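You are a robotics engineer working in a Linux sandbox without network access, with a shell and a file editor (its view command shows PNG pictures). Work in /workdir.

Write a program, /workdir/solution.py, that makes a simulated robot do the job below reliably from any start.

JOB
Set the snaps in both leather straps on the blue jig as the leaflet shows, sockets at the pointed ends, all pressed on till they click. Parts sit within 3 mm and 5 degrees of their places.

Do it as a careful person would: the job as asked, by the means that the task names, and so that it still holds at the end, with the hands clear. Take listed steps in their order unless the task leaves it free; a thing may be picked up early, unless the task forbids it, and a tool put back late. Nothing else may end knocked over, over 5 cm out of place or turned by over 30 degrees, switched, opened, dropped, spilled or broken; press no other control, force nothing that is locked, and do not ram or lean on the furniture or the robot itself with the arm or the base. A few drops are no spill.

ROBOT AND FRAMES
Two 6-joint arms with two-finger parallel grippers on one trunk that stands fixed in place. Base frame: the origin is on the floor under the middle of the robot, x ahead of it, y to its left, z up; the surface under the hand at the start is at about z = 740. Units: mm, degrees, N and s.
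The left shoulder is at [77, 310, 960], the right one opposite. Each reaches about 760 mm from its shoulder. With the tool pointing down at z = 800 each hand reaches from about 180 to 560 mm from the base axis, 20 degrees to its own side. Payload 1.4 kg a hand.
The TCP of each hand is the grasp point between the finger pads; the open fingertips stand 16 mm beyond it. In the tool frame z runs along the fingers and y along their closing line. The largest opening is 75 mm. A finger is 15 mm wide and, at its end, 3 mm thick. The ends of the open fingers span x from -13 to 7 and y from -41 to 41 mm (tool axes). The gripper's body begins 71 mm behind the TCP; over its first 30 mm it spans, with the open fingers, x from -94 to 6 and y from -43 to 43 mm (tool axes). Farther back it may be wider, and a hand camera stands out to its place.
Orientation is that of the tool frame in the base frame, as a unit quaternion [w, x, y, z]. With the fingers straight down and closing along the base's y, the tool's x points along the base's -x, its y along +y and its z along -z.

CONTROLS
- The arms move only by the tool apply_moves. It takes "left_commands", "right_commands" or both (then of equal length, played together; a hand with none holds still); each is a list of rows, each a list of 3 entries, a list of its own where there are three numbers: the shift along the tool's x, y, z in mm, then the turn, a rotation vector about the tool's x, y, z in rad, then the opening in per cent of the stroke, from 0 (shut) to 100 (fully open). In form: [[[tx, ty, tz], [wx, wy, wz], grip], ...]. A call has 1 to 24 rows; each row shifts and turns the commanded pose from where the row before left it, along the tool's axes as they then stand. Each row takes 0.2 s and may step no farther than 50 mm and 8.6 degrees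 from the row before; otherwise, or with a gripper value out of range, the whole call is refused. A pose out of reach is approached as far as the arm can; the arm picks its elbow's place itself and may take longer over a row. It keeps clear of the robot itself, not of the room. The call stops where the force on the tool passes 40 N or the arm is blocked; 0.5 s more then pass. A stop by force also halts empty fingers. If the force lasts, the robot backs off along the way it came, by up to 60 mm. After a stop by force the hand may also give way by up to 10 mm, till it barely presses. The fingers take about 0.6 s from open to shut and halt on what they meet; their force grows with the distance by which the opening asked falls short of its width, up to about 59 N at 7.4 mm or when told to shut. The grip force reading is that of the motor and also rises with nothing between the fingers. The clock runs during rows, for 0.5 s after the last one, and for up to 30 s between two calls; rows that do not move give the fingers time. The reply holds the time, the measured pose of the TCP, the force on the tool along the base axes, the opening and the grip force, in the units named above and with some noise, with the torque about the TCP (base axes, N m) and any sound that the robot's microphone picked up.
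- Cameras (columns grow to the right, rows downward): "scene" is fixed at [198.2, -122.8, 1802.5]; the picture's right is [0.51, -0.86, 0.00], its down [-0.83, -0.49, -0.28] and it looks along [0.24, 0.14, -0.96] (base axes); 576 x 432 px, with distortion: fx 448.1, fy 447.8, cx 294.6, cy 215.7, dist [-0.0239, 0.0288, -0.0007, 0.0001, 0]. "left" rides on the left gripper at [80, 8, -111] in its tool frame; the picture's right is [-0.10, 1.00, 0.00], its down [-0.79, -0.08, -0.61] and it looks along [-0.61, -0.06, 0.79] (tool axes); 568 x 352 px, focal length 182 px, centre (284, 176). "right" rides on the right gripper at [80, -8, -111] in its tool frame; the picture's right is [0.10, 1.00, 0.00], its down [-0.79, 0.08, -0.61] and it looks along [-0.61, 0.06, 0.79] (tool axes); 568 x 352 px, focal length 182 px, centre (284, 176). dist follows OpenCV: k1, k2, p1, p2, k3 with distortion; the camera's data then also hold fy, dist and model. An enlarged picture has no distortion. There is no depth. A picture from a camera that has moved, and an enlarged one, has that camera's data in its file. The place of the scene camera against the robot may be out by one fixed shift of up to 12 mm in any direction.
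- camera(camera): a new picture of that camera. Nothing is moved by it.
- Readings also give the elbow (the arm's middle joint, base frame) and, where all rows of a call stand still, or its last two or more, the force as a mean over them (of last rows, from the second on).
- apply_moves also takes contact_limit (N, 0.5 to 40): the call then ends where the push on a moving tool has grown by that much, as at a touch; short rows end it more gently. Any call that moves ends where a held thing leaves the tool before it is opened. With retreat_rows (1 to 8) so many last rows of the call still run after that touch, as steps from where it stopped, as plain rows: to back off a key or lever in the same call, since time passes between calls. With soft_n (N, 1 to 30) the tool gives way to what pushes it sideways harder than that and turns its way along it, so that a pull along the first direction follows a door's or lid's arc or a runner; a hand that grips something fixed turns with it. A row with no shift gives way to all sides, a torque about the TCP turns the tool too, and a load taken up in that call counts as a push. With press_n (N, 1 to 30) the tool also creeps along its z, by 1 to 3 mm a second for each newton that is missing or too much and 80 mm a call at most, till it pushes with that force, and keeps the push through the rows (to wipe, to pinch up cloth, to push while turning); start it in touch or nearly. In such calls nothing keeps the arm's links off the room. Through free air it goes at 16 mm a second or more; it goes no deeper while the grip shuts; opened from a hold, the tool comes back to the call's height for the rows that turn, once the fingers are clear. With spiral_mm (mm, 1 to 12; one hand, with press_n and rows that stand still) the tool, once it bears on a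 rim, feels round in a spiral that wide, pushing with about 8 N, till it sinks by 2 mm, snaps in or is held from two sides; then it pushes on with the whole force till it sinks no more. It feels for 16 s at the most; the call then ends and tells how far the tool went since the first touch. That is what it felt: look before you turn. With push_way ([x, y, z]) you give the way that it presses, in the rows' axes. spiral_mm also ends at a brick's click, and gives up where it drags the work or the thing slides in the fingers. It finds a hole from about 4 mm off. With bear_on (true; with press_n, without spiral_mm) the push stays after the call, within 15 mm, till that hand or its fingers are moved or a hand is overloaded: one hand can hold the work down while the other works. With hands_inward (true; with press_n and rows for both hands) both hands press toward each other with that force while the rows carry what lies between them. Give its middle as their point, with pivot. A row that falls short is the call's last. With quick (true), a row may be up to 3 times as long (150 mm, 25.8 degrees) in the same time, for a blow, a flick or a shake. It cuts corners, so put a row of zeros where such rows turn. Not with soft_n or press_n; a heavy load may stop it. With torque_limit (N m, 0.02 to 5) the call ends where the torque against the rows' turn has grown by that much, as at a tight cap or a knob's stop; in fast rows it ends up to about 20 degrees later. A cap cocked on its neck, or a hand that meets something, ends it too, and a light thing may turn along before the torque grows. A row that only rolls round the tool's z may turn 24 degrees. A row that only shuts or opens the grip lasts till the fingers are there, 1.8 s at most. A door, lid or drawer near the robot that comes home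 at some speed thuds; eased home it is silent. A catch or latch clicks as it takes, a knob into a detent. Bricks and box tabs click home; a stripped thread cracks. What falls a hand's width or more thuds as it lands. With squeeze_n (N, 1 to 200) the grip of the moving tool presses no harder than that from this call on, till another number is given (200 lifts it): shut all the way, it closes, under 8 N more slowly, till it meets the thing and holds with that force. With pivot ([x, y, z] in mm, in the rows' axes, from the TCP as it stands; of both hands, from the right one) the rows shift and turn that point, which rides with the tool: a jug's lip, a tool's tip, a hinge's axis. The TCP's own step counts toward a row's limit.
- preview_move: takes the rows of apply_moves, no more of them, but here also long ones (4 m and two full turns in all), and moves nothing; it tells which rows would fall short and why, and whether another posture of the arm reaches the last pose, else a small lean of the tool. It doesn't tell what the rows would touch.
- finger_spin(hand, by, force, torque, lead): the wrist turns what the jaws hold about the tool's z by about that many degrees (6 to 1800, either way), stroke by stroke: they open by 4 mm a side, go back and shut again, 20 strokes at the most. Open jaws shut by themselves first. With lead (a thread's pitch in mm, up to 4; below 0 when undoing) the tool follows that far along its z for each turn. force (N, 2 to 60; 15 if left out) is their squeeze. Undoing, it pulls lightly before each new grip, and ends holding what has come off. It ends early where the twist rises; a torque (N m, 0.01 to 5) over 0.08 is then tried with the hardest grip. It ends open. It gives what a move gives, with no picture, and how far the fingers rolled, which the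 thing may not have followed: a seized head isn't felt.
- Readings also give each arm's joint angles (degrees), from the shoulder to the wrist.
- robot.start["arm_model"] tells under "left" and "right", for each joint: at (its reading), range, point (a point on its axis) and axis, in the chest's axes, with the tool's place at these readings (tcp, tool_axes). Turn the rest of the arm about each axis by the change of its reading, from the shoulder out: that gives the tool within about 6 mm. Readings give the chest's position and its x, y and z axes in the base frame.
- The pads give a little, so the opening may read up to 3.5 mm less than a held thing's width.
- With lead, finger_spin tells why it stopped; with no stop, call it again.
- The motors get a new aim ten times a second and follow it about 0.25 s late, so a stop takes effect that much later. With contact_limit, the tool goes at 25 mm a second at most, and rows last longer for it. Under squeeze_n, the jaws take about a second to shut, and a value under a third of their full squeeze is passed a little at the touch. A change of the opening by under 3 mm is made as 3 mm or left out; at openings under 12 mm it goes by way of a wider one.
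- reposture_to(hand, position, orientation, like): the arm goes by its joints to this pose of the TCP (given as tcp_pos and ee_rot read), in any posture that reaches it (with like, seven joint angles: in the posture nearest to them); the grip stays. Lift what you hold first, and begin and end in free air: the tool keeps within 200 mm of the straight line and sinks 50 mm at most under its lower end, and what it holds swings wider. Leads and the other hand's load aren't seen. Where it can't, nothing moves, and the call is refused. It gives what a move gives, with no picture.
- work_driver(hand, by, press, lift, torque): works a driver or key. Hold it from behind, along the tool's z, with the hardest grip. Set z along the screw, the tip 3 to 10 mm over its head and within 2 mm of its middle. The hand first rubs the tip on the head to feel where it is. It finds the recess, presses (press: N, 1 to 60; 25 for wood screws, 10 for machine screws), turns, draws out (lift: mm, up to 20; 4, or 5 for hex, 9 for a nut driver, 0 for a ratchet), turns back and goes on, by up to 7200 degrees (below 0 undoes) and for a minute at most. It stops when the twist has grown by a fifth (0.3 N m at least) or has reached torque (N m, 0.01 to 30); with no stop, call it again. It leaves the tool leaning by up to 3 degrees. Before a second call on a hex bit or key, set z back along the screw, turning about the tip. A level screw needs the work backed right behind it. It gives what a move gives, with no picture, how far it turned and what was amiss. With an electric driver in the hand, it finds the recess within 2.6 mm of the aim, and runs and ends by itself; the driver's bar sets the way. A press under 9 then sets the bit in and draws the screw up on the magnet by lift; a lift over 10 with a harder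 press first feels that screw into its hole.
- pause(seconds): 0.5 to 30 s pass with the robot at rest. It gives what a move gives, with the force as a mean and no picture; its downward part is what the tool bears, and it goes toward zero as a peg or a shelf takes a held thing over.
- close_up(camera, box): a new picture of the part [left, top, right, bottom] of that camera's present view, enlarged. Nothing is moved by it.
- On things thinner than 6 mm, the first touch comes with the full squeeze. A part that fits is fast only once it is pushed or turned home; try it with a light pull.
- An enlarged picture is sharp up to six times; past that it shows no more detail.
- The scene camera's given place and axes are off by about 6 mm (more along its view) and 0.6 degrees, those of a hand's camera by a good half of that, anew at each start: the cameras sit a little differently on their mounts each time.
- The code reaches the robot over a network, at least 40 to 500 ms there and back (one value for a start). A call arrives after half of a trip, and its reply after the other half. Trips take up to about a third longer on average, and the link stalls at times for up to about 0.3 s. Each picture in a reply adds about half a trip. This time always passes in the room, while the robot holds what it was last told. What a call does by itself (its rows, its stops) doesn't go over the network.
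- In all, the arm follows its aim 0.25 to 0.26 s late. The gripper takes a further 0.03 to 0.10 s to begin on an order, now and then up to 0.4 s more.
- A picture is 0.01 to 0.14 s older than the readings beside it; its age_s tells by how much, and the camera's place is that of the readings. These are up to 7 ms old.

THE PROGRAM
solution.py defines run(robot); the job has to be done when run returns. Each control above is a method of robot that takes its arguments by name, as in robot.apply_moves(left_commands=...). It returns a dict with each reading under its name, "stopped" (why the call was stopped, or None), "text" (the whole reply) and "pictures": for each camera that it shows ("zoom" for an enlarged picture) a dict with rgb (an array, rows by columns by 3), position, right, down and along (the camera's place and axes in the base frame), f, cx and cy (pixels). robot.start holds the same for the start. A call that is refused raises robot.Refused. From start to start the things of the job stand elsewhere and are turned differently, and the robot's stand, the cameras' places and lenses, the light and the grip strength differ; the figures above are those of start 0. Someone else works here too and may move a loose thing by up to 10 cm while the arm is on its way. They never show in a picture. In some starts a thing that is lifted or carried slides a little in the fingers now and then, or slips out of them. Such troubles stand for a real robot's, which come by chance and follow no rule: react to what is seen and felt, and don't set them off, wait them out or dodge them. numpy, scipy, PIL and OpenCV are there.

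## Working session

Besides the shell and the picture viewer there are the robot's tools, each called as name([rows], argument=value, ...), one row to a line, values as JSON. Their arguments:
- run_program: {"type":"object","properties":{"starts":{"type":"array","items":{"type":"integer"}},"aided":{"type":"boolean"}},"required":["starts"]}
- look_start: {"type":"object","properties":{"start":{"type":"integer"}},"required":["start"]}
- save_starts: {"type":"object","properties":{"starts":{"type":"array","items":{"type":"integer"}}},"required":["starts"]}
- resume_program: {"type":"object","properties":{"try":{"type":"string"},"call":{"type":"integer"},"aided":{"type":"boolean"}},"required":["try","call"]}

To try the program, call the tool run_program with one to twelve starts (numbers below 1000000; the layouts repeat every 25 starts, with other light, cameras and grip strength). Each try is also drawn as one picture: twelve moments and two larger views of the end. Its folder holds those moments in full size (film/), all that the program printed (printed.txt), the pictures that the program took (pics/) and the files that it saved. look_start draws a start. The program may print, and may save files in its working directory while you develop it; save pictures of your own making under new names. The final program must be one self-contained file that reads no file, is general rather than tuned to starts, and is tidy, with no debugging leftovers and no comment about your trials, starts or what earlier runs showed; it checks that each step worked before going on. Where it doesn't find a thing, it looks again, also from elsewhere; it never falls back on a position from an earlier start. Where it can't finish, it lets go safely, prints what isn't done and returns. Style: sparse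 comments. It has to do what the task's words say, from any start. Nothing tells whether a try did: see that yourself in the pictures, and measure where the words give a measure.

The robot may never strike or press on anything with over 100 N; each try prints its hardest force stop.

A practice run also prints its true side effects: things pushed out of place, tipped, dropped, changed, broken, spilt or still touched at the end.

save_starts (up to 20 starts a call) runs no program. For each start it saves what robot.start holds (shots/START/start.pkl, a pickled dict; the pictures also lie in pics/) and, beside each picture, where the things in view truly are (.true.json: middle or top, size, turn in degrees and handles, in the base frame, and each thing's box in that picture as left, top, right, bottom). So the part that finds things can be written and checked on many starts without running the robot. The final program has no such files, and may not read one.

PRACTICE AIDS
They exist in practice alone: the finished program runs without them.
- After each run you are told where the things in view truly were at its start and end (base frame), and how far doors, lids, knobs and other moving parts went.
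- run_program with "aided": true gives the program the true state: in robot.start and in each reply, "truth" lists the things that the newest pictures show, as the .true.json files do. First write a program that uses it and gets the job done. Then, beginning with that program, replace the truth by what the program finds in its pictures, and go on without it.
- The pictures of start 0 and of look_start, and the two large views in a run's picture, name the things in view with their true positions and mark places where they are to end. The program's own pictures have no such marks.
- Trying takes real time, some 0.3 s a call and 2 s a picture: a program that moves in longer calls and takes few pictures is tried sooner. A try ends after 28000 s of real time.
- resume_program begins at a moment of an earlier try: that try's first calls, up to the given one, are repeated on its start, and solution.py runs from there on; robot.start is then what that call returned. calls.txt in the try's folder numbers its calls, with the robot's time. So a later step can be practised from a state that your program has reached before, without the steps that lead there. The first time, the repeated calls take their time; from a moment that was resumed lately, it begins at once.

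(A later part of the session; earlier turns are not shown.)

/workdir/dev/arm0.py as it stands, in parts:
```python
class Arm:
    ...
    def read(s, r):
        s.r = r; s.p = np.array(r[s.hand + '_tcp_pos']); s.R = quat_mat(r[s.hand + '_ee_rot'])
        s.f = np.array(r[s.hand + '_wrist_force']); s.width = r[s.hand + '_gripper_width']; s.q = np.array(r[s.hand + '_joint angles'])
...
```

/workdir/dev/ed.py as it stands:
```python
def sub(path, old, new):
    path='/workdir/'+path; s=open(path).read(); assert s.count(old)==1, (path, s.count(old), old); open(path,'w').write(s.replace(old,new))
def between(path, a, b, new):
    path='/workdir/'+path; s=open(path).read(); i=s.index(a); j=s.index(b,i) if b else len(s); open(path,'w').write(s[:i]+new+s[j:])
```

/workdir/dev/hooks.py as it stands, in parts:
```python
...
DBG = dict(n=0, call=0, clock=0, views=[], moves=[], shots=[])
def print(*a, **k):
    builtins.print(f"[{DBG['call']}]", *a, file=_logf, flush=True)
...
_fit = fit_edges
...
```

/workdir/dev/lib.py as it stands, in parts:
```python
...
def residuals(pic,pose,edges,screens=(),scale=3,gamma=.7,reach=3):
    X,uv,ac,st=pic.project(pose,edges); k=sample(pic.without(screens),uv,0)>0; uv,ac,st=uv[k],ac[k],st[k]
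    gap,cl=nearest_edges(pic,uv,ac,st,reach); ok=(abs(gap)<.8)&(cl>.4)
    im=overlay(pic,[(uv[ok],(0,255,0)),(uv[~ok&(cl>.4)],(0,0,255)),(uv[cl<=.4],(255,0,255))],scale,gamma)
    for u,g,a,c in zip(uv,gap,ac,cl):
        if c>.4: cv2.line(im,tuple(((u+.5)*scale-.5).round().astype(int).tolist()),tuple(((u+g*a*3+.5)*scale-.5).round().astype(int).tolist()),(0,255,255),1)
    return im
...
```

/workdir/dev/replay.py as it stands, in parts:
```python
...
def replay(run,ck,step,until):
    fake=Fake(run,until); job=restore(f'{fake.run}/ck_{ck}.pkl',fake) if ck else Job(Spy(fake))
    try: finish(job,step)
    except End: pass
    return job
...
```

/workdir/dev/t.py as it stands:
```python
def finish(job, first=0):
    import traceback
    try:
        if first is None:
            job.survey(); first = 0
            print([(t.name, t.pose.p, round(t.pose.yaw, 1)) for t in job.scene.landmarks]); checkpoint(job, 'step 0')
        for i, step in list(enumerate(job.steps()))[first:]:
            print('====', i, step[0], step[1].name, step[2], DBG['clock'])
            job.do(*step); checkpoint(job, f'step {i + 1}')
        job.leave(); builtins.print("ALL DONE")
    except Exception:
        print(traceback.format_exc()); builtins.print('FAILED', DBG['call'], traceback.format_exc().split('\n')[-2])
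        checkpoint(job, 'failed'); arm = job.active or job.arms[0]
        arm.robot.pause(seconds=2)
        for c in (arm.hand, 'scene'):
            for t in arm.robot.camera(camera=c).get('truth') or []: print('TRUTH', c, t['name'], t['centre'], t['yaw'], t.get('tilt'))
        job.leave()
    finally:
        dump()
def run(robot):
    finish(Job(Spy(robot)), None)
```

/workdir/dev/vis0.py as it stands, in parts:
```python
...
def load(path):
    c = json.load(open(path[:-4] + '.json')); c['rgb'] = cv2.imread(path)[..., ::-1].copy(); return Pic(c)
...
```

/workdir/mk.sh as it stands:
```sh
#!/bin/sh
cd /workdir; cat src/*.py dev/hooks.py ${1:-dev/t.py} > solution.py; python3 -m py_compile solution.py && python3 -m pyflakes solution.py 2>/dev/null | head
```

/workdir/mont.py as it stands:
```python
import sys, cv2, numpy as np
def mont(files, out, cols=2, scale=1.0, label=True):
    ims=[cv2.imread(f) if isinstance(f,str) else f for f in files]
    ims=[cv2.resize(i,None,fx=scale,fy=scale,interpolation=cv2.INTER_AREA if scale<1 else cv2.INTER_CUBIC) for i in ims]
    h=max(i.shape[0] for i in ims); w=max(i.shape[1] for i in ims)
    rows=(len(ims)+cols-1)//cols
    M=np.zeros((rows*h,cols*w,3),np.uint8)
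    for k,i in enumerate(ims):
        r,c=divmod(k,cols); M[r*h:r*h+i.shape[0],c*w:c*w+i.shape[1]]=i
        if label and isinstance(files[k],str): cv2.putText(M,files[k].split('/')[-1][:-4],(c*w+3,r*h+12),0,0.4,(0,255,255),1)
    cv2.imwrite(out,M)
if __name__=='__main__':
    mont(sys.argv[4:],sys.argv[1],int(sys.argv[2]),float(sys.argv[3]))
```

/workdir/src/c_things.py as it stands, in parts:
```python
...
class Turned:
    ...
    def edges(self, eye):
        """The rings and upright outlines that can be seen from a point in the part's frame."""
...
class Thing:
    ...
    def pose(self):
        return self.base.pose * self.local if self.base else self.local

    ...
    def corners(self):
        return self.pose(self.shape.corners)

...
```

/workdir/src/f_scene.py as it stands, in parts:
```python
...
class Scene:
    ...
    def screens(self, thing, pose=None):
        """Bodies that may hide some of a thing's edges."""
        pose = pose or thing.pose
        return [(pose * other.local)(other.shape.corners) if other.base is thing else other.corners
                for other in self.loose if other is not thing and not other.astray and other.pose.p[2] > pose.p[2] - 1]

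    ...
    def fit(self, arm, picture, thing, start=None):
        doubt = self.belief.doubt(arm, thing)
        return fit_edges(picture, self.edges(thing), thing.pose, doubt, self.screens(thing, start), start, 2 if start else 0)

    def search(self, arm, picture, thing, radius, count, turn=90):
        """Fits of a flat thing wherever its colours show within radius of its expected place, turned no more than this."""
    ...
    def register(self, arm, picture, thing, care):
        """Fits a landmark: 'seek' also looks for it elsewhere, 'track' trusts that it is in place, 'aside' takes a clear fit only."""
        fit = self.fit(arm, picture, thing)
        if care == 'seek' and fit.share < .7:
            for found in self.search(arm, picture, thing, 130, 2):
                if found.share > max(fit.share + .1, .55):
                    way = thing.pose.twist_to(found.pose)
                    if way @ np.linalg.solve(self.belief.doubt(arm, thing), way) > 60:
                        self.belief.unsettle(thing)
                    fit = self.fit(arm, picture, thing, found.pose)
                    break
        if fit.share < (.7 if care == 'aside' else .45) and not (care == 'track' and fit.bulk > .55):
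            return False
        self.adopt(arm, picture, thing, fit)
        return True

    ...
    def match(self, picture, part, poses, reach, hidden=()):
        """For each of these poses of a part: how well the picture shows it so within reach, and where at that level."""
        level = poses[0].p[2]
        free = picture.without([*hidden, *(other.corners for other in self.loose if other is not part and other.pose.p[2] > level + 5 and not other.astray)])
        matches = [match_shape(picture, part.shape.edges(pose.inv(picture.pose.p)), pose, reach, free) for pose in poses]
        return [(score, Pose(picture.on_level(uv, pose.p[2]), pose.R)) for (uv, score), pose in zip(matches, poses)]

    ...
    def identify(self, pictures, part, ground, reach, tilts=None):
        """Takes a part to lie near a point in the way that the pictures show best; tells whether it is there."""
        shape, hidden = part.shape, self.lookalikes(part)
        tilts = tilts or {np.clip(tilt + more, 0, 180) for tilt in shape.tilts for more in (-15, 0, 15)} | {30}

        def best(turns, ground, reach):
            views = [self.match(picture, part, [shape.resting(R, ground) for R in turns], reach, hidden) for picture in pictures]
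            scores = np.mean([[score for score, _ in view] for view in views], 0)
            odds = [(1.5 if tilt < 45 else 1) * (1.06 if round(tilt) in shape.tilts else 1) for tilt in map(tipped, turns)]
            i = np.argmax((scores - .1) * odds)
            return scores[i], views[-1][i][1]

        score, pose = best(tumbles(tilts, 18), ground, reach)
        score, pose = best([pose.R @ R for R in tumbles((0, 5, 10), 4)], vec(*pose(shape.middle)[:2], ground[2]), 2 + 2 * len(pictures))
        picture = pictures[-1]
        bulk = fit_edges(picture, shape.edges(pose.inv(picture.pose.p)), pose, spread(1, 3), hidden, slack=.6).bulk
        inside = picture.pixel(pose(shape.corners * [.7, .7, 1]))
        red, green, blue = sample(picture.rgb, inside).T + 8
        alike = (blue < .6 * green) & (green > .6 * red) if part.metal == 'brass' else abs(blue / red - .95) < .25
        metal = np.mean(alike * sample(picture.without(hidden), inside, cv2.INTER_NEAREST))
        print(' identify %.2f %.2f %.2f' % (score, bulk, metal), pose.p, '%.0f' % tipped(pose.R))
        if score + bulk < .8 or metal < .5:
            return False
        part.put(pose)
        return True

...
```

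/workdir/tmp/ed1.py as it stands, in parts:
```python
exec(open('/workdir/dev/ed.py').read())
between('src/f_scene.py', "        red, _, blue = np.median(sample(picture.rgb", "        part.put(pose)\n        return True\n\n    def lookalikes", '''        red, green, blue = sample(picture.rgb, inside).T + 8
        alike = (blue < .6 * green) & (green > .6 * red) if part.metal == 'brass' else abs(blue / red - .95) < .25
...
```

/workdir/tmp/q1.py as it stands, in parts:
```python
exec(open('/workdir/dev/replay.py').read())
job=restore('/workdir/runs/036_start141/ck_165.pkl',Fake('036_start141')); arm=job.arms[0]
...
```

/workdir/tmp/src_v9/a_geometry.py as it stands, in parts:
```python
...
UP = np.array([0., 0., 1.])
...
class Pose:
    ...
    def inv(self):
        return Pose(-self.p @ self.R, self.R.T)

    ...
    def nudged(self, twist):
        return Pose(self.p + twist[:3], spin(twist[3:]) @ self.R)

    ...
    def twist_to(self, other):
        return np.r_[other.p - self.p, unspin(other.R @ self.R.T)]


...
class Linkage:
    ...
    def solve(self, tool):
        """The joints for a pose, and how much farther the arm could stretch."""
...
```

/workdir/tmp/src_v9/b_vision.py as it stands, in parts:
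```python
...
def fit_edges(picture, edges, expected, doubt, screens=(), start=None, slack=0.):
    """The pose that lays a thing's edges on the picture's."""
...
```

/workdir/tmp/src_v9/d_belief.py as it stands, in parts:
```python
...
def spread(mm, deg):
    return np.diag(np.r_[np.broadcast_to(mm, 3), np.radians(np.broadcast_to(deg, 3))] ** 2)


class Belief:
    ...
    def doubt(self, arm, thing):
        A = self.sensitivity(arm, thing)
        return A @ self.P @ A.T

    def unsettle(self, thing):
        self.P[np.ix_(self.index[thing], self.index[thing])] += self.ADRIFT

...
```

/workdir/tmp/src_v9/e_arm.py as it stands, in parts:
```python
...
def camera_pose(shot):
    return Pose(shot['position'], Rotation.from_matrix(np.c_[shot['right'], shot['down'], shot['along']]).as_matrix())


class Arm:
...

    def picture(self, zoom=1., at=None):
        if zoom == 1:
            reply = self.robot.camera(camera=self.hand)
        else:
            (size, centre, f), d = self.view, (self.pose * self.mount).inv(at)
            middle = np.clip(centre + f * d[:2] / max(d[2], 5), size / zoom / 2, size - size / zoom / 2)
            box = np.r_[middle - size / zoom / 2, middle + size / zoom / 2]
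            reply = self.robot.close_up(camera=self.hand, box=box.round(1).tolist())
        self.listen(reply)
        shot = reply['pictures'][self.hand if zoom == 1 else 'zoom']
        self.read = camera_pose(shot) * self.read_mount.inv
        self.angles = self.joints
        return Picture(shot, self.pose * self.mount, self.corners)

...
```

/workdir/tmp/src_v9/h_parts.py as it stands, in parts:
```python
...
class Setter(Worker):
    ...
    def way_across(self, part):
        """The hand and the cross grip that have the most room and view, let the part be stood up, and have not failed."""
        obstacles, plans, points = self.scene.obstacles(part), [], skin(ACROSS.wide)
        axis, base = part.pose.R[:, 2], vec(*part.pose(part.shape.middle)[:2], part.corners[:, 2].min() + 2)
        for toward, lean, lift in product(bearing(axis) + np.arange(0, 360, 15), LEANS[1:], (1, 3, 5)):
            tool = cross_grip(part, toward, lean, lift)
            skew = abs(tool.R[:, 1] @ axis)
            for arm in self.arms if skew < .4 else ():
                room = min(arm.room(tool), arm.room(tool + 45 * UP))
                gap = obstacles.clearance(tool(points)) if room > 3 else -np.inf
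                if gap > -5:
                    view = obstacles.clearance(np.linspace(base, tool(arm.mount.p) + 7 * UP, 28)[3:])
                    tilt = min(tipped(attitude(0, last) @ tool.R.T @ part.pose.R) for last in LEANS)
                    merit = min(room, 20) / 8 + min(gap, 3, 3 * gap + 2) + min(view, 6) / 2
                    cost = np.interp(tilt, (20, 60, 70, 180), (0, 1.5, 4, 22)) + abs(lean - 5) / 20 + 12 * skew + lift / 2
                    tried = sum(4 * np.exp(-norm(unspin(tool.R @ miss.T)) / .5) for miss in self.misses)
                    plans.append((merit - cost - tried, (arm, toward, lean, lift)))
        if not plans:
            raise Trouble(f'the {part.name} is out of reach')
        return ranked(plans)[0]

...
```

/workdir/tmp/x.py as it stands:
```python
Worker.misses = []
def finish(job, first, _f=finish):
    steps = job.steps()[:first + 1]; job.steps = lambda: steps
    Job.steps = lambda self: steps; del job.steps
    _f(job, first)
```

View /workdir/tmp/a.png

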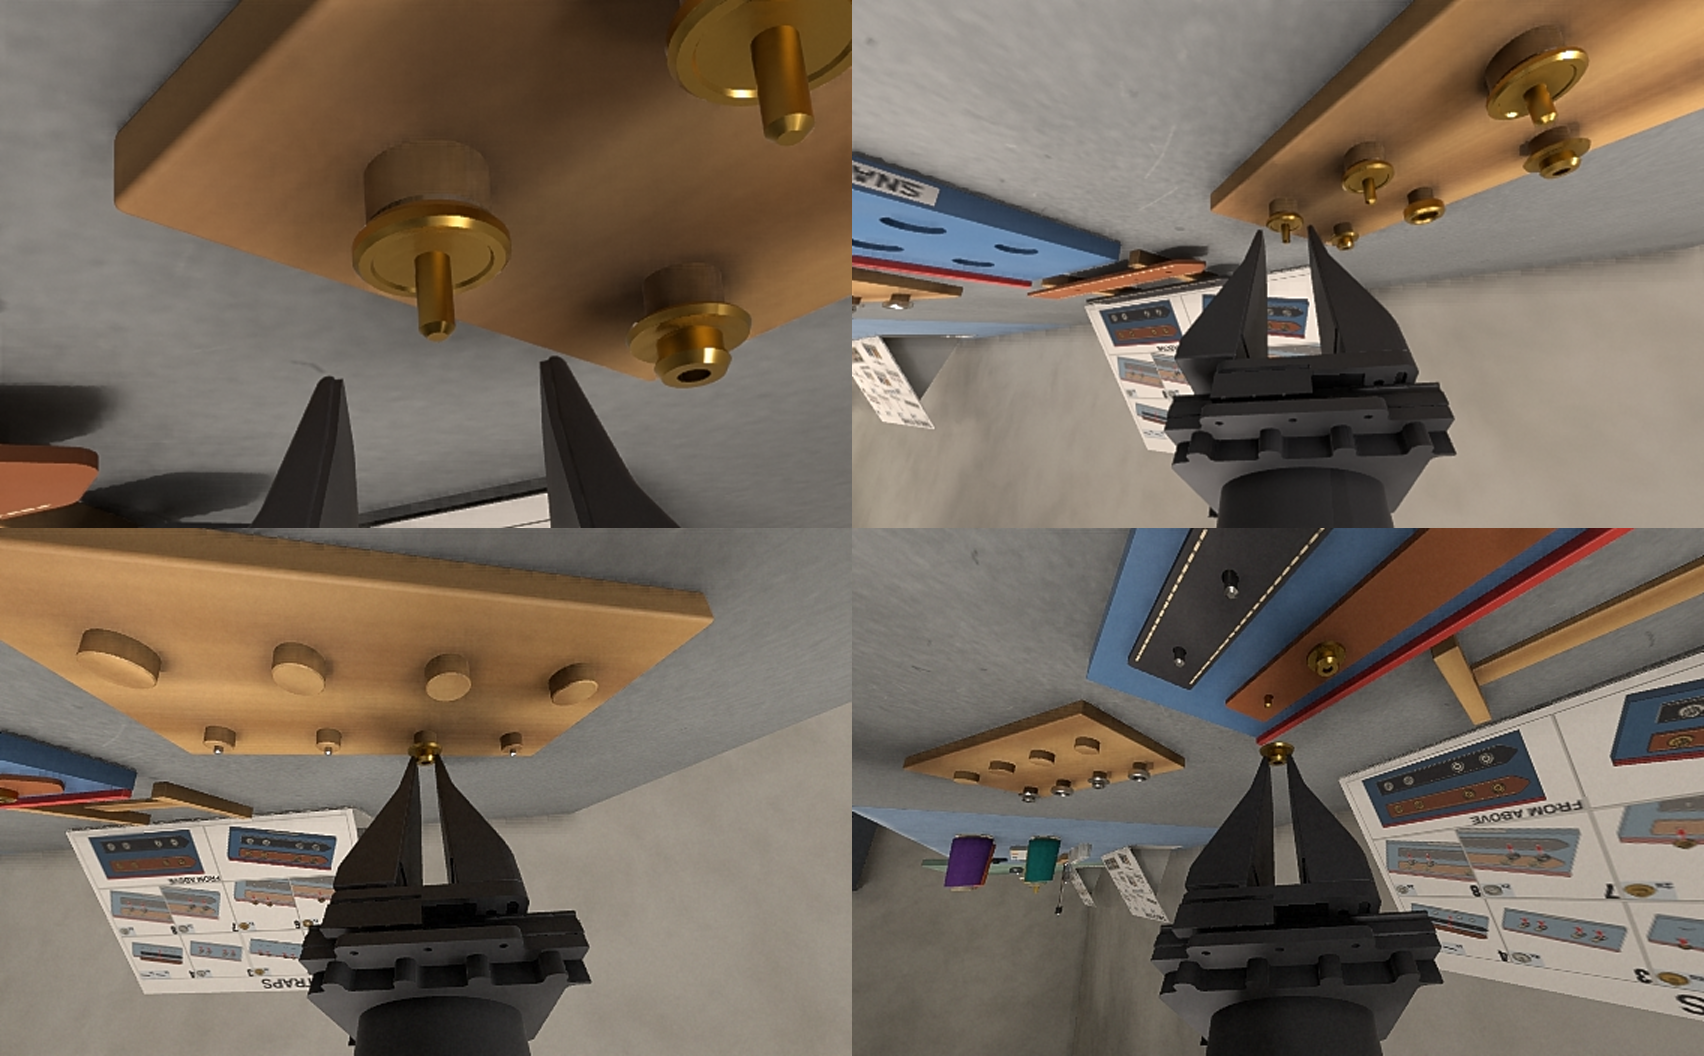

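```bash
cd /workdir && cat > tmp/q2.py <<'EOF'
exec(open('/workdir/dev/replay.py').read())
ims=[]; _r=Scene.register
def reg(self,arm,picture,thing,care):
    if DBG['call']==726 and thing.name=='jig':
        e=self.edges(thing); rel=picture.pose; builtins.print('doubt',np.sqrt(np.diag(self.belief.doubt(arm,thing)))*[1,1,1,57,57,57])
        ims.append(residuals(picture,thing.pose,e,self.screens(thing),scale=2)[:400,200:1100])
        f=self.fit(arm,picture,thing); ims.append(residuals(picture,f.pose,e,self.screens(thing,f.pose),scale=2)[:400,200:1100]); builtins.print(thing.pose.twist_to(f.pose))
        ok=_r(self,arm,picture,thing,care); ims.append(residuals(picture,thing.pose,e,self.screens(thing),scale=2)[:400,200:1100]); return ok
    return _r(self,arm,picture,thing,care)
Scene.register=reg
replay('042_start155',708,13,726); mont(ims,'/workdir/tmp/a.png',2,1)
EOF
python3 tmp/q2.py
```

```text
doubt [2.81 2.68 2.71 0.51 0.51 0.51]
[-2.72 -1.32 -2.38 -0.01  0.    0.01]
```

View /workdir/tmp/a.png

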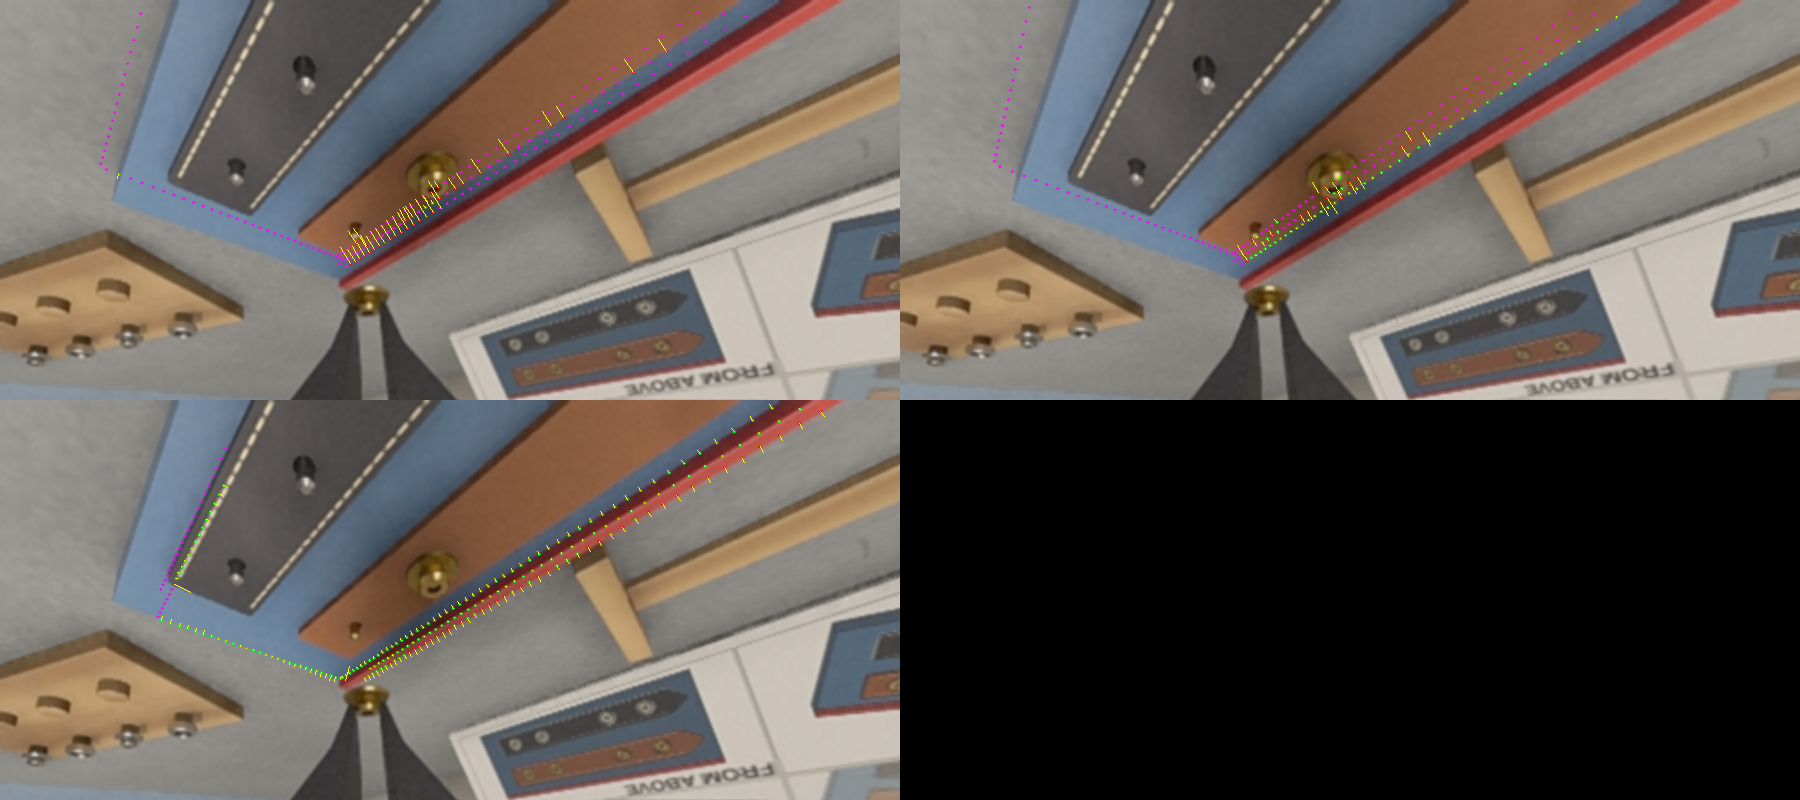

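```bash
cd /workdir && python3 - <<'EOF'
exec(open('/workdir/dev/ed.py').read())
between('src/f_scene.py', "            for found in self.search(arm, picture, thing, 130, 2):", "        if fit.share < (.7 if care", '''            doubt, starts = self.belief.doubt(arm, thing), [thing.pose + height * UP for height in (0, -10, 10)]
            nearby = [fit_edges(picture, self.edges(thing), start, 4 * doubt, self.screens(thing, start), slack=8) for start in starts]
            found = max(*nearby, *self.search(arm, picture, thing, 130, 2), key=lambda fit: fit.share)
            if found.share > max(fit.share + .1, .55):
                way = thing.pose.twist_to(found.pose)
                if way @ np.linalg.solve(doubt, way) > 60:
                    self.belief.unsettle(thing)
                fit = self.fit(arm, picture, thing, found.pose)
''')
sub('src/h_parts.py', "LEANS[1:], (1, 3, 5)):", "LEANS[1:], (1, 3, 5, 9, 13)):")
sub('src/h_parts.py', "for arm in self.arms if skew < .4 else ():", "for arm in self.arms if skew < .4 and lift < max(np.ptp(part.corners[:, 2]) - 2, 4) else ():")
sub('src/f_scene.py', "for more in (-15, 0, 15)} | {30}", "for more in (-15, 0, 15)} | {30, 165}")
EOF
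python3 tmp/q2.py; grep "reg" tmp/rp/log.txt | tail -3; python3 - <<'EOF'
import pickle,numpy as np
D=pickle.load(open('/workdir/runs/042_start155/log.pkl','rb'))
for c in range(723,729):
    n,k,r=D['replies'][c]; print(c,n,r.get('left_tcp_pos'),r.get('left_joint angles'),[(p['position'],p.get('age_s')) for p in r.get('pictures',{}).values()],[m['aim'][0].round(1) for m in D['moves'] if m['call']==c], len(k.get('left_commands',[])))
EOF
```

```text
doubt [2.81 2.68 2.71 0.51 0.51 0.51]
[-2.72 -1.32 -2.38 -0.01  0.    0.01]
[719]    reg l board track True 0.49/0.70 [-0.27 -0.25 -0.04 -0.04  0.01  0.03]
[721]    reg l board track True 0.51/0.69 [ 0.04  0.11 -0.05 -0.   -0.   -0.01]
[726]    reg l jig seek True 0.02/0.28 0.41/0.51 0.14/0.40 0.42/0.70 0.62/0.72 0.02/0.43 0.62/0.72 [-24.57  28.04   5.46   0.43   0.33  -0.87]
723 apply_moves [534.0, 302.0, 805.8] [-1.5, 32.2, 0.0, 113.5, -6.9, 87.4, 3.6] [] [array([531.7, 301.6, 802.2])] 12
724 apply_moves [533.4, 301.9, 824.8] [-1.5, 29.3, 0.0, 112.7, -3.4, 87.5, 3.7] [] [array([533.6, 302. , 822.9])] 8
725 apply_moves [535.2, -139.0, 836.6] [41.9, 70.5, 0.0, 33.9, 34.3, 88.0, 4.1] [] [array([ 529.5, -139.3,  829.2])] 13
726 camera None None [(array([437.6, -45.7, 866.3]), 0.04)] [] 0
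727 apply_moves [420.0, -103.2, 813.4] [47.3, 44.3, 0.0, 87.7, 9.8, 88.0, 4.2] [] [array([ 417.5, -107.2,  822.3])] 9
728 camera None None [(array([335.2,  -2.8, 851.3]), 0.028)] [] 0
```

```bash
cd /workdir && cat > tmp/q2.py <<'EOF'
exec(open('/workdir/dev/replay.py').read())
ims=[]; _r=Scene.register
def reg(self,arm,picture,thing,care):
    if DBG['call']==726 and thing.name=='jig':
        e=self.edges(thing); rng=np.random.default_rng(0); F=[]
        for k in range(80):
            st=thing.pose.nudged(np.r_[rng.normal(size=3)*7+[0,0,7],rng.normal(size=3)*.02]); F.append(_fit(picture,e,st,spread(15,3),self.screens(thing,st),slack=6))
        F.sort(key=lambda f:-f.share-f.bulk)
        for f in F[:4]: builtins.print('%.2f %.2f'%(f.share,f.bulk),thing.pose.twist_to(f.pose)*[1,1,1,57,57,57], 'at tcp',f.pose(thing.pose.inv(arm.pose.p))-arm.pose.p)
        ims.append(residuals(picture,F[0].pose,e,self.screens(thing,F[0].pose),scale=2)[:400,200:1100])
        b=self.boards[0]; builtins.print(b.pose.p); ims.append(residuals(picture,b.pose,b.shape.edges,scale=2)[:400,0:900])
    return _r(self,arm,picture,thing,care)
Scene.register=reg
replay('042_start155',708,13,726); mont(ims,'/workdir/tmp/a.png',2,1)
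EOF
python3 tmp/q2.py; grep -h "seek True" runs/034*/log.txt runs/042*/log.txt runs/037*/log.txt | awk '{n=split($0,a,"/"); if(n>2) print}' | cut -c1-140 | head -30
```

```text
0.93 0.99 [ 5.34 -6.45  7.2  -1.05 -1.06  0.17] at tcp [ 4.28 -5.09  9.1 ]
0.93 0.99 [ 5.32 -6.42  7.24 -1.03 -1.04  0.18] at tcp [ 4.3  -5.08  9.12]
0.93 0.99 [ 5.33 -6.47  7.19 -1.04 -1.07  0.18] at tcp [ 4.26 -5.12  9.1 ]
0.93 0.98 [ 5.32 -6.48  7.2  -1.04 -1.07  0.18] at tcp [ 4.25 -5.12  9.1 ]
[489.12 283.35 751.52]
FAILED 726 ValueError: cannot reshape array of size 0 into shape (0,newaxis,2)
[17]    reg r jig seek True 0.60/0.72 0.64/0.75 0.12/0.32 [-4.37 -0.72  9.29  1.7  -2.14  1.76]
[300]    reg r brown strap seek True 0.59/0.70 0.59/0.70 0.11/0.43 [-0.72 -0.28  0.08  0.29  0.26 -0.08]
[342]    reg l jig seek True 0.70/0.88 0.63/0.87 0.11/0.66 [ 1.44  1.45 -0.65  0.14  0.08  0.01]
[407]    reg r jig seek True 0.50/1.00 0.49/0.99 0.08/0.78 [ 0.09 -0.9  -1.03 -0.08 -0.17 -0.02]
[180]    reg l board seek True 0.62/0.84 0.42/0.75 0.16/0.57 [ 0.43  1.05 -2.75  0.53  0.02  0.13]
[331]    reg l brown strap seek True 0.62/0.70 0.60/0.68 0.30/0.51 [-0.78 -3.31 -0.03  0.02 -0.03 -0.24]
[361]    reg l brown strap seek True 0.69/0.75 0.69/0.75 0.26/0.57 [-1.88 -1.77 -2.27  0.03 -0.34 -0.16]
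[375]    reg l jig seek True 0.57/0.82 0.62/0.82 0.10/0.56 [-0.53 -0.75  0.13  0.03  0.15  0.03]
[386]    reg l jig seek True 0.60/0.69 0.58/0.70 0.24/0.54 [-0.98  0.7   0.12  0.02 -0.03  0.09]
[443]    reg l jig seek True 0.50/0.97 0.50/0.97 0.15/0.86 [-0.13  0.88  0.2   0.12  0.05 -0.  ]
[304]    reg r brown strap seek True 0.64/0.75 0.66/0.76 0.25/0.38 [-0.2  -1.66 -1.14  0.01 -0.01 -0.33]
[344]    reg l jig seek True 0.55/0.81 0.50/0.81 0.22/0.63 [ 0.91  0.27 -0.7   0.11 -0.    0.01]
[408]    reg l jig seek True 0.50/1.00 0.50/1.00 [ 0.26  0.7  -1.59  0.02 -0.05  0.26]
[485]    reg l jig seek True 0.65/0.81 0.16/0.69 0.33/0.70 [ 0.32  0.74 -1.58  0.27 -0.09  0.13]
[561]    reg l jig seek True 0.67/0.82 0.67/0.81 [ 0.29  0.22 -0.87  0.09  0.08 -0.09]
[343]    reg l brown strap seek True 0.57/0.67 0.57/0.67 0.31/0.46 [ 1.09 -0.35  1.43  0.44 -0.06  0.04]
[382]    reg l jig seek True 0.57/0.70 0.61/0.71 0.08/0.44 [-0.11 -1.73  0.51 -0.26 -0.2   0.17]
[447]    reg l jig seek True 0.69/0.81 0.67/0.78 0.08/0.28 [ 0.73 -0.76  0.94  0.14  0.25 -0.04]
[473]    reg l jig seek True 0.50/1.00 0.50/1.00 [ 1.17 -0.    0.9  -0.05 -0.13  0.08]
[17]    reg r board seek True 0.06/0.52 0.75/0.85 0.88/0.93 [-38.2   -8.28  -1.97  -2.15   1.18  -4.46]
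[286]    reg l brown strap seek True 0.59/0.67 0.59/0.67 0.33/0.55 [-0.97 -2.93 -0.14 -0.13  0.09  0.06]
[304]    reg l brown strap seek True 0.15/0.22 0.75/0.82 0.74/0.80 [-12.11   2.98  -2.29  -0.21   0.65   0.44]
[349]    reg r jig seek True 0.64/0.77 0.64/0.77 [ 1.49 -0.31 -0.57 -0.06 -0.3  -0.3 ]
[401]    reg l black strap seek True 0.13/0.32 0.88/0.95 0.88/0.94 [ -7.73 -20.55  -2.71   0.2    0.38  11.92]
[430]    reg l black strap seek True 0.63/0.88 0.80/0.91 0.80/0.90 [-1.   -3.07  1.06 -0.11 -0.17 -0.24]
[444]    reg l jig seek True 0.50/1.00 0.51/0.99 0.11/0.79 [-0.02 -0.46  0.24 -0.01 -0.   -0.05]
[306]    reg l brown strap seek True 0.58/0.70 0.52/0.61 0.24/0.43 [-2.4   0.3  -3.44  0.32  0.36 -0.18]
[346]    reg r jig seek True 0.68/0.83 0.45/0.76 0.11/0.61 [-1.2  -1.72 -0.78 -0.01 -0.06 -0.03]
[17]    reg r board seek True 0.05/0.17 0.99/1.00 0.99/1.00 [16.4   2.63  7.14 -0.69 -3.14  3.31]
[281]    reg l brown strap seek True 0.58/0.67 0.58/0.67 0.39/0.51 [-0.63 -0.38 -1.08  0.17  0.02 -0.14]
```

View /workdir/tmp/a.png

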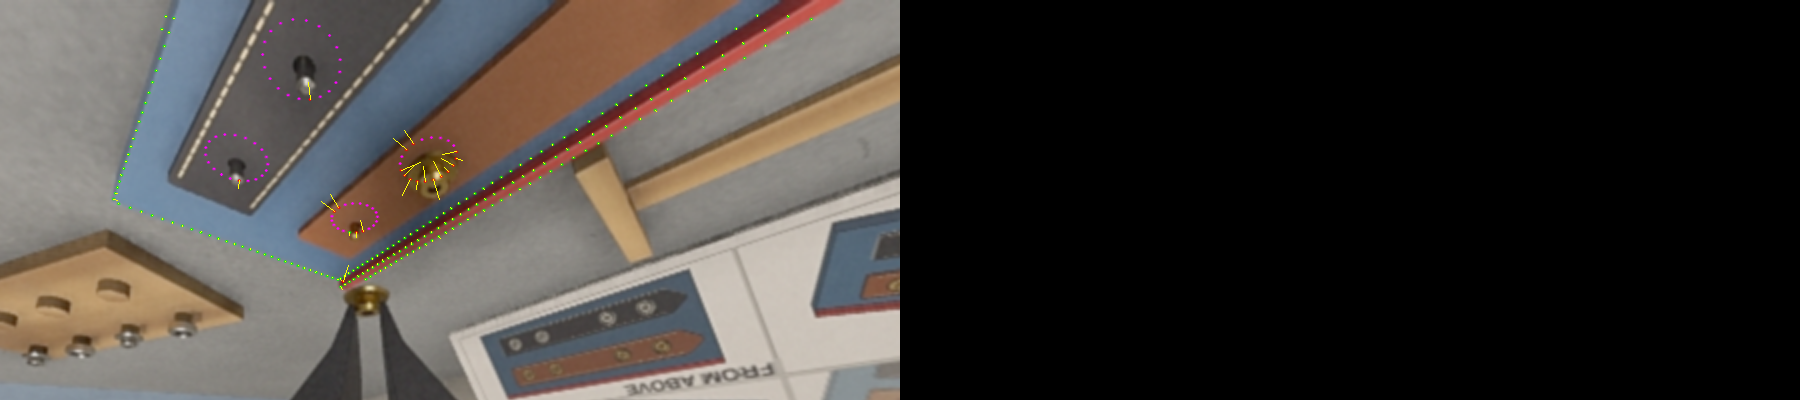

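```bash
cd /workdir && cat > tmp/q3.py <<'EOF'
exec(open('/workdir/dev/lib.py').read())
import re
rows=[]
for run in sorted(glob.glob('/workdir/runs/034*')+glob.glob('/workdir/runs/042*')):
    D=pickle.load(open(run+'/log.pkl','rb')); M={m['call']:m for m in D['moves']}
    L={}
    for l in open(run+'/log.txt'):
        m=re.match(r'\[(\d+)\]\s+reg . (.*) (seek|track) \w+ (\S+)/(\S+) .*\[(.*)\]',l)
        if m: L.setdefault(int(m[1]),(float(m[5]),np.array(m[6].split(),float),m[2]))
    seen=set()
    for v in D['views']:
        c=v['call']
        if c>30 and 'read' in v and c-1 in M and c in L and c not in seen and M[c-1]['hand']==v['hand'] and 'strap' not in L[c][2]:
            seen.add(c); rows.append((norm(v['read'][0]-M[c-1]['read'][0]),L[c][0],norm(L[c][1][:3]),run[-7:],c))
A=np.array([r[:3] for r in rows])
for a,b in ((0,.3),(.3,1),(1,2),(2,4),(4,7),(7,50)):
    k=(A[:,0]>=a)&(A[:,0]<b)
    if k.any(): print(a,b,k.sum(),'corr',np.percentile(A[k,2],(50,90,100)),'bulk',np.percentile(A[k,1],(0,10,50)))
print([(round(r[0],1),round(r[2],1),r[3],r[4]) for r in sorted(rows,key=lambda r:-r[2])[:10]])
EOF
python3 tmp/q3.py
```

```text
0 0.3 322 corr [0.57 1.34 3.89] bulk [0.71 0.81 0.98]
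0.3 1 1253 corr [ 0.6   1.63 33.57] bulk [0.33 0.82 0.98]
1 2 277 corr [1.25 2.72 8.79] bulk [0.59 0.85 0.97]
2 4 30 corr [ 1.63  3.   37.68] bulk [0.28 0.86 0.97]
[(np.float64(3.1), np.float64(37.7), 'tart155', 726), (np.float64(1.0), np.float64(33.6), 'tart155', 728), (np.float64(1.9), np.float64(8.8), 'tart114', 322), (np.float64(1.4), np.float64(5.8), 'tart107', 180), (np.float64(2.0), np.float64(5.3), 'tart152', 240), (np.float64(1.4), np.float64(5.2), 'tart155', 737), (np.float64(1.3), np.float64(4.9), 'tart160', 810), (np.float64(1.4), np.float64(4.9), 'tart155', 231), (np.float64(1.9), np.float64(4.8), 'tart160', 128), (np.float64(1.4), np.float64(4.7), 'tart160', 172)]
```

```bash
cd /workdir && python3 - <<'EOF'
exec(open('/workdir/dev/ed.py').read())
between('src/f_scene.py', "            doubt, starts = self.belief.doubt(arm, thing), [thing", "        if fit.share < (.7 if care", '''            found = max(fit, fit, *self.search(arm, picture, thing, 130, 2), key=lambda fit: fit.share)
            way = thing.pose.twist_to(found.pose)
            shifted = way @ np.linalg.solve(self.belief.doubt(arm, thing), way) > 60
            if found.share > max(fit.share + .1, .68 if shifted and thing not in self.loose else .55):
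                if shifted:
                    self.belief.unsettle(thing)
                fit = self.fit(arm, picture, thing, found.pose)
''')
sub('src/f_scene.py', "max(fit, fit, *self.search(arm, picture, thing, 130, 2), key=lambda fit: fit.share)", "max(self.search(arm, picture, thing, 130, 2), key=lambda fit: fit.share, default=fit)")
sub('src/e_arm.py', '''        self.read = camera_pose(shot) * self.read_mount.inv
        self.angles = self.joints
        return Picture''', '''        before, self.read = self.read, camera_pose(shot) * self.read_mount.inv
        self.angles = self.joints
        if norm(self.read.p - before.p) > 2.2:
            return self.picture(zoom, at)
        return Picture''')
sub('src/e_arm.py', '''    def picture(self, zoom=1., at=None):
''', '''    def picture(self, zoom=1., at=None):
        """A picture, enlarged around a point if asked, taken anew while the hand still swings."""
''')
EOF
dev/res.sh 042_start163 74 0 tmp/x.py; ls runs/042_start163/ck*
```

```text
runs/042_start163/ck_27.pkl
runs/042_start163/ck_45.pkl
runs/042_start163/ck_67.pkl
runs/042_start163/ck_74.pkl
```

resume_program(try="042_start163", call=74, aided=true)

```text
start 163: the program ran to its end; ended at 203 s after 55 calls; force stops 0; side effects: none; picture: runs/043_start163/film.png
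truly, at the start (base frame, mm): snap jig middle [437.0, -40.0, 751.0], turned -128.0 degrees; brass snap cap middle [485.0, 337.0, 767.0], turned -87.0 degrees; brass snap cap middle [488.0, 287.0, 767.0], turned -87.0 degrees; brass snap cap middle [490.0, 237.0, 767.0], turned -87.0 degrees; brass snap cap middle [492.0, 187.0, 767.0], turned -87.0 degrees; brown leather strap middle [613.0, -45.0, 756.0], turned -88.0 degrees; nickel snap cap middle [594.0, -257.0, 767.0], turned -94.0 degrees; nickel snap cap middle [590.0, -307.0, 767.0], turned -94.0 degrees; nickel snap cap middle [586.0, -357.0, 767.0], turned -94.0 degrees; nickel snap cap middle [582.0, -407.0, 767.0], turned -94.0 degrees; black leather strap middle [677.0, -43.0, 756.0], turned -88.0 degrees; brass snap socket middle [542.0, 239.0, 763.0], turned -87.0 degrees; brass snap socket middle [537.0, 339.0, 763.0], turned -87.0 degrees; brass snap stud middle [544.0, 189.0, 764.0], turned -87.0 degrees; brass snap stud middle [539.0, 289.0, 764.0], turned -87.0 degrees; nickel snap socket middle [638.0, -361.0, 763.0], turned -94.0 degrees
truly, at the end (base frame, mm): snap jig middle [437.0, -40.0, 751.0], turned -128.0 degrees; brass snap cap middle [485.0, 337.0, 767.0], turned -87.0 degrees; brass snap cap middle [488.0, 287.0, 767.0], turned -87.0 degrees; brass snap cap middle [490.0, 237.0, 767.0], turned -87.0 degrees; brass snap cap middle [509.0, 12.0, 759.0], turned -26.0 degrees; brown leather strap middle [613.0, -45.0, 756.0], turned -88.0 degrees; nickel snap cap middle [594.0, -257.0, 767.0], turned -94.0 degrees; nickel snap cap middle [590.0, -307.0, 767.0], turned -94.0 degrees; nickel snap cap middle [586.0, -357.0, 767.0], turned -94.0 degrees; nickel snap cap middle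 [582.0, -407.0, 767.0], turned -94.0 degrees; black leather strap middle [677.0, -43.0, 756.0], turned -88.0 degrees; brass snap socket middle [542.0, 239.0, 763.0], turned -87.0 degrees; brass snap socket middle [537.0, 339.0, 763.0], turned -87.0 degrees; brass snap stud middle [544.0, 189.0, 764.0], turned -87.0 degrees; brass snap stud middle [539.0, 289.0, 764.0], turned -87.0 degrees; nickel snap socket middle [638.0, -361.0, 763.0], turned -94.0 degrees
ALL DONE
```

```bash
cd /workdir && cp -r src tmp/src_v10 && ./mk.sh
```

```text
(no output)
```

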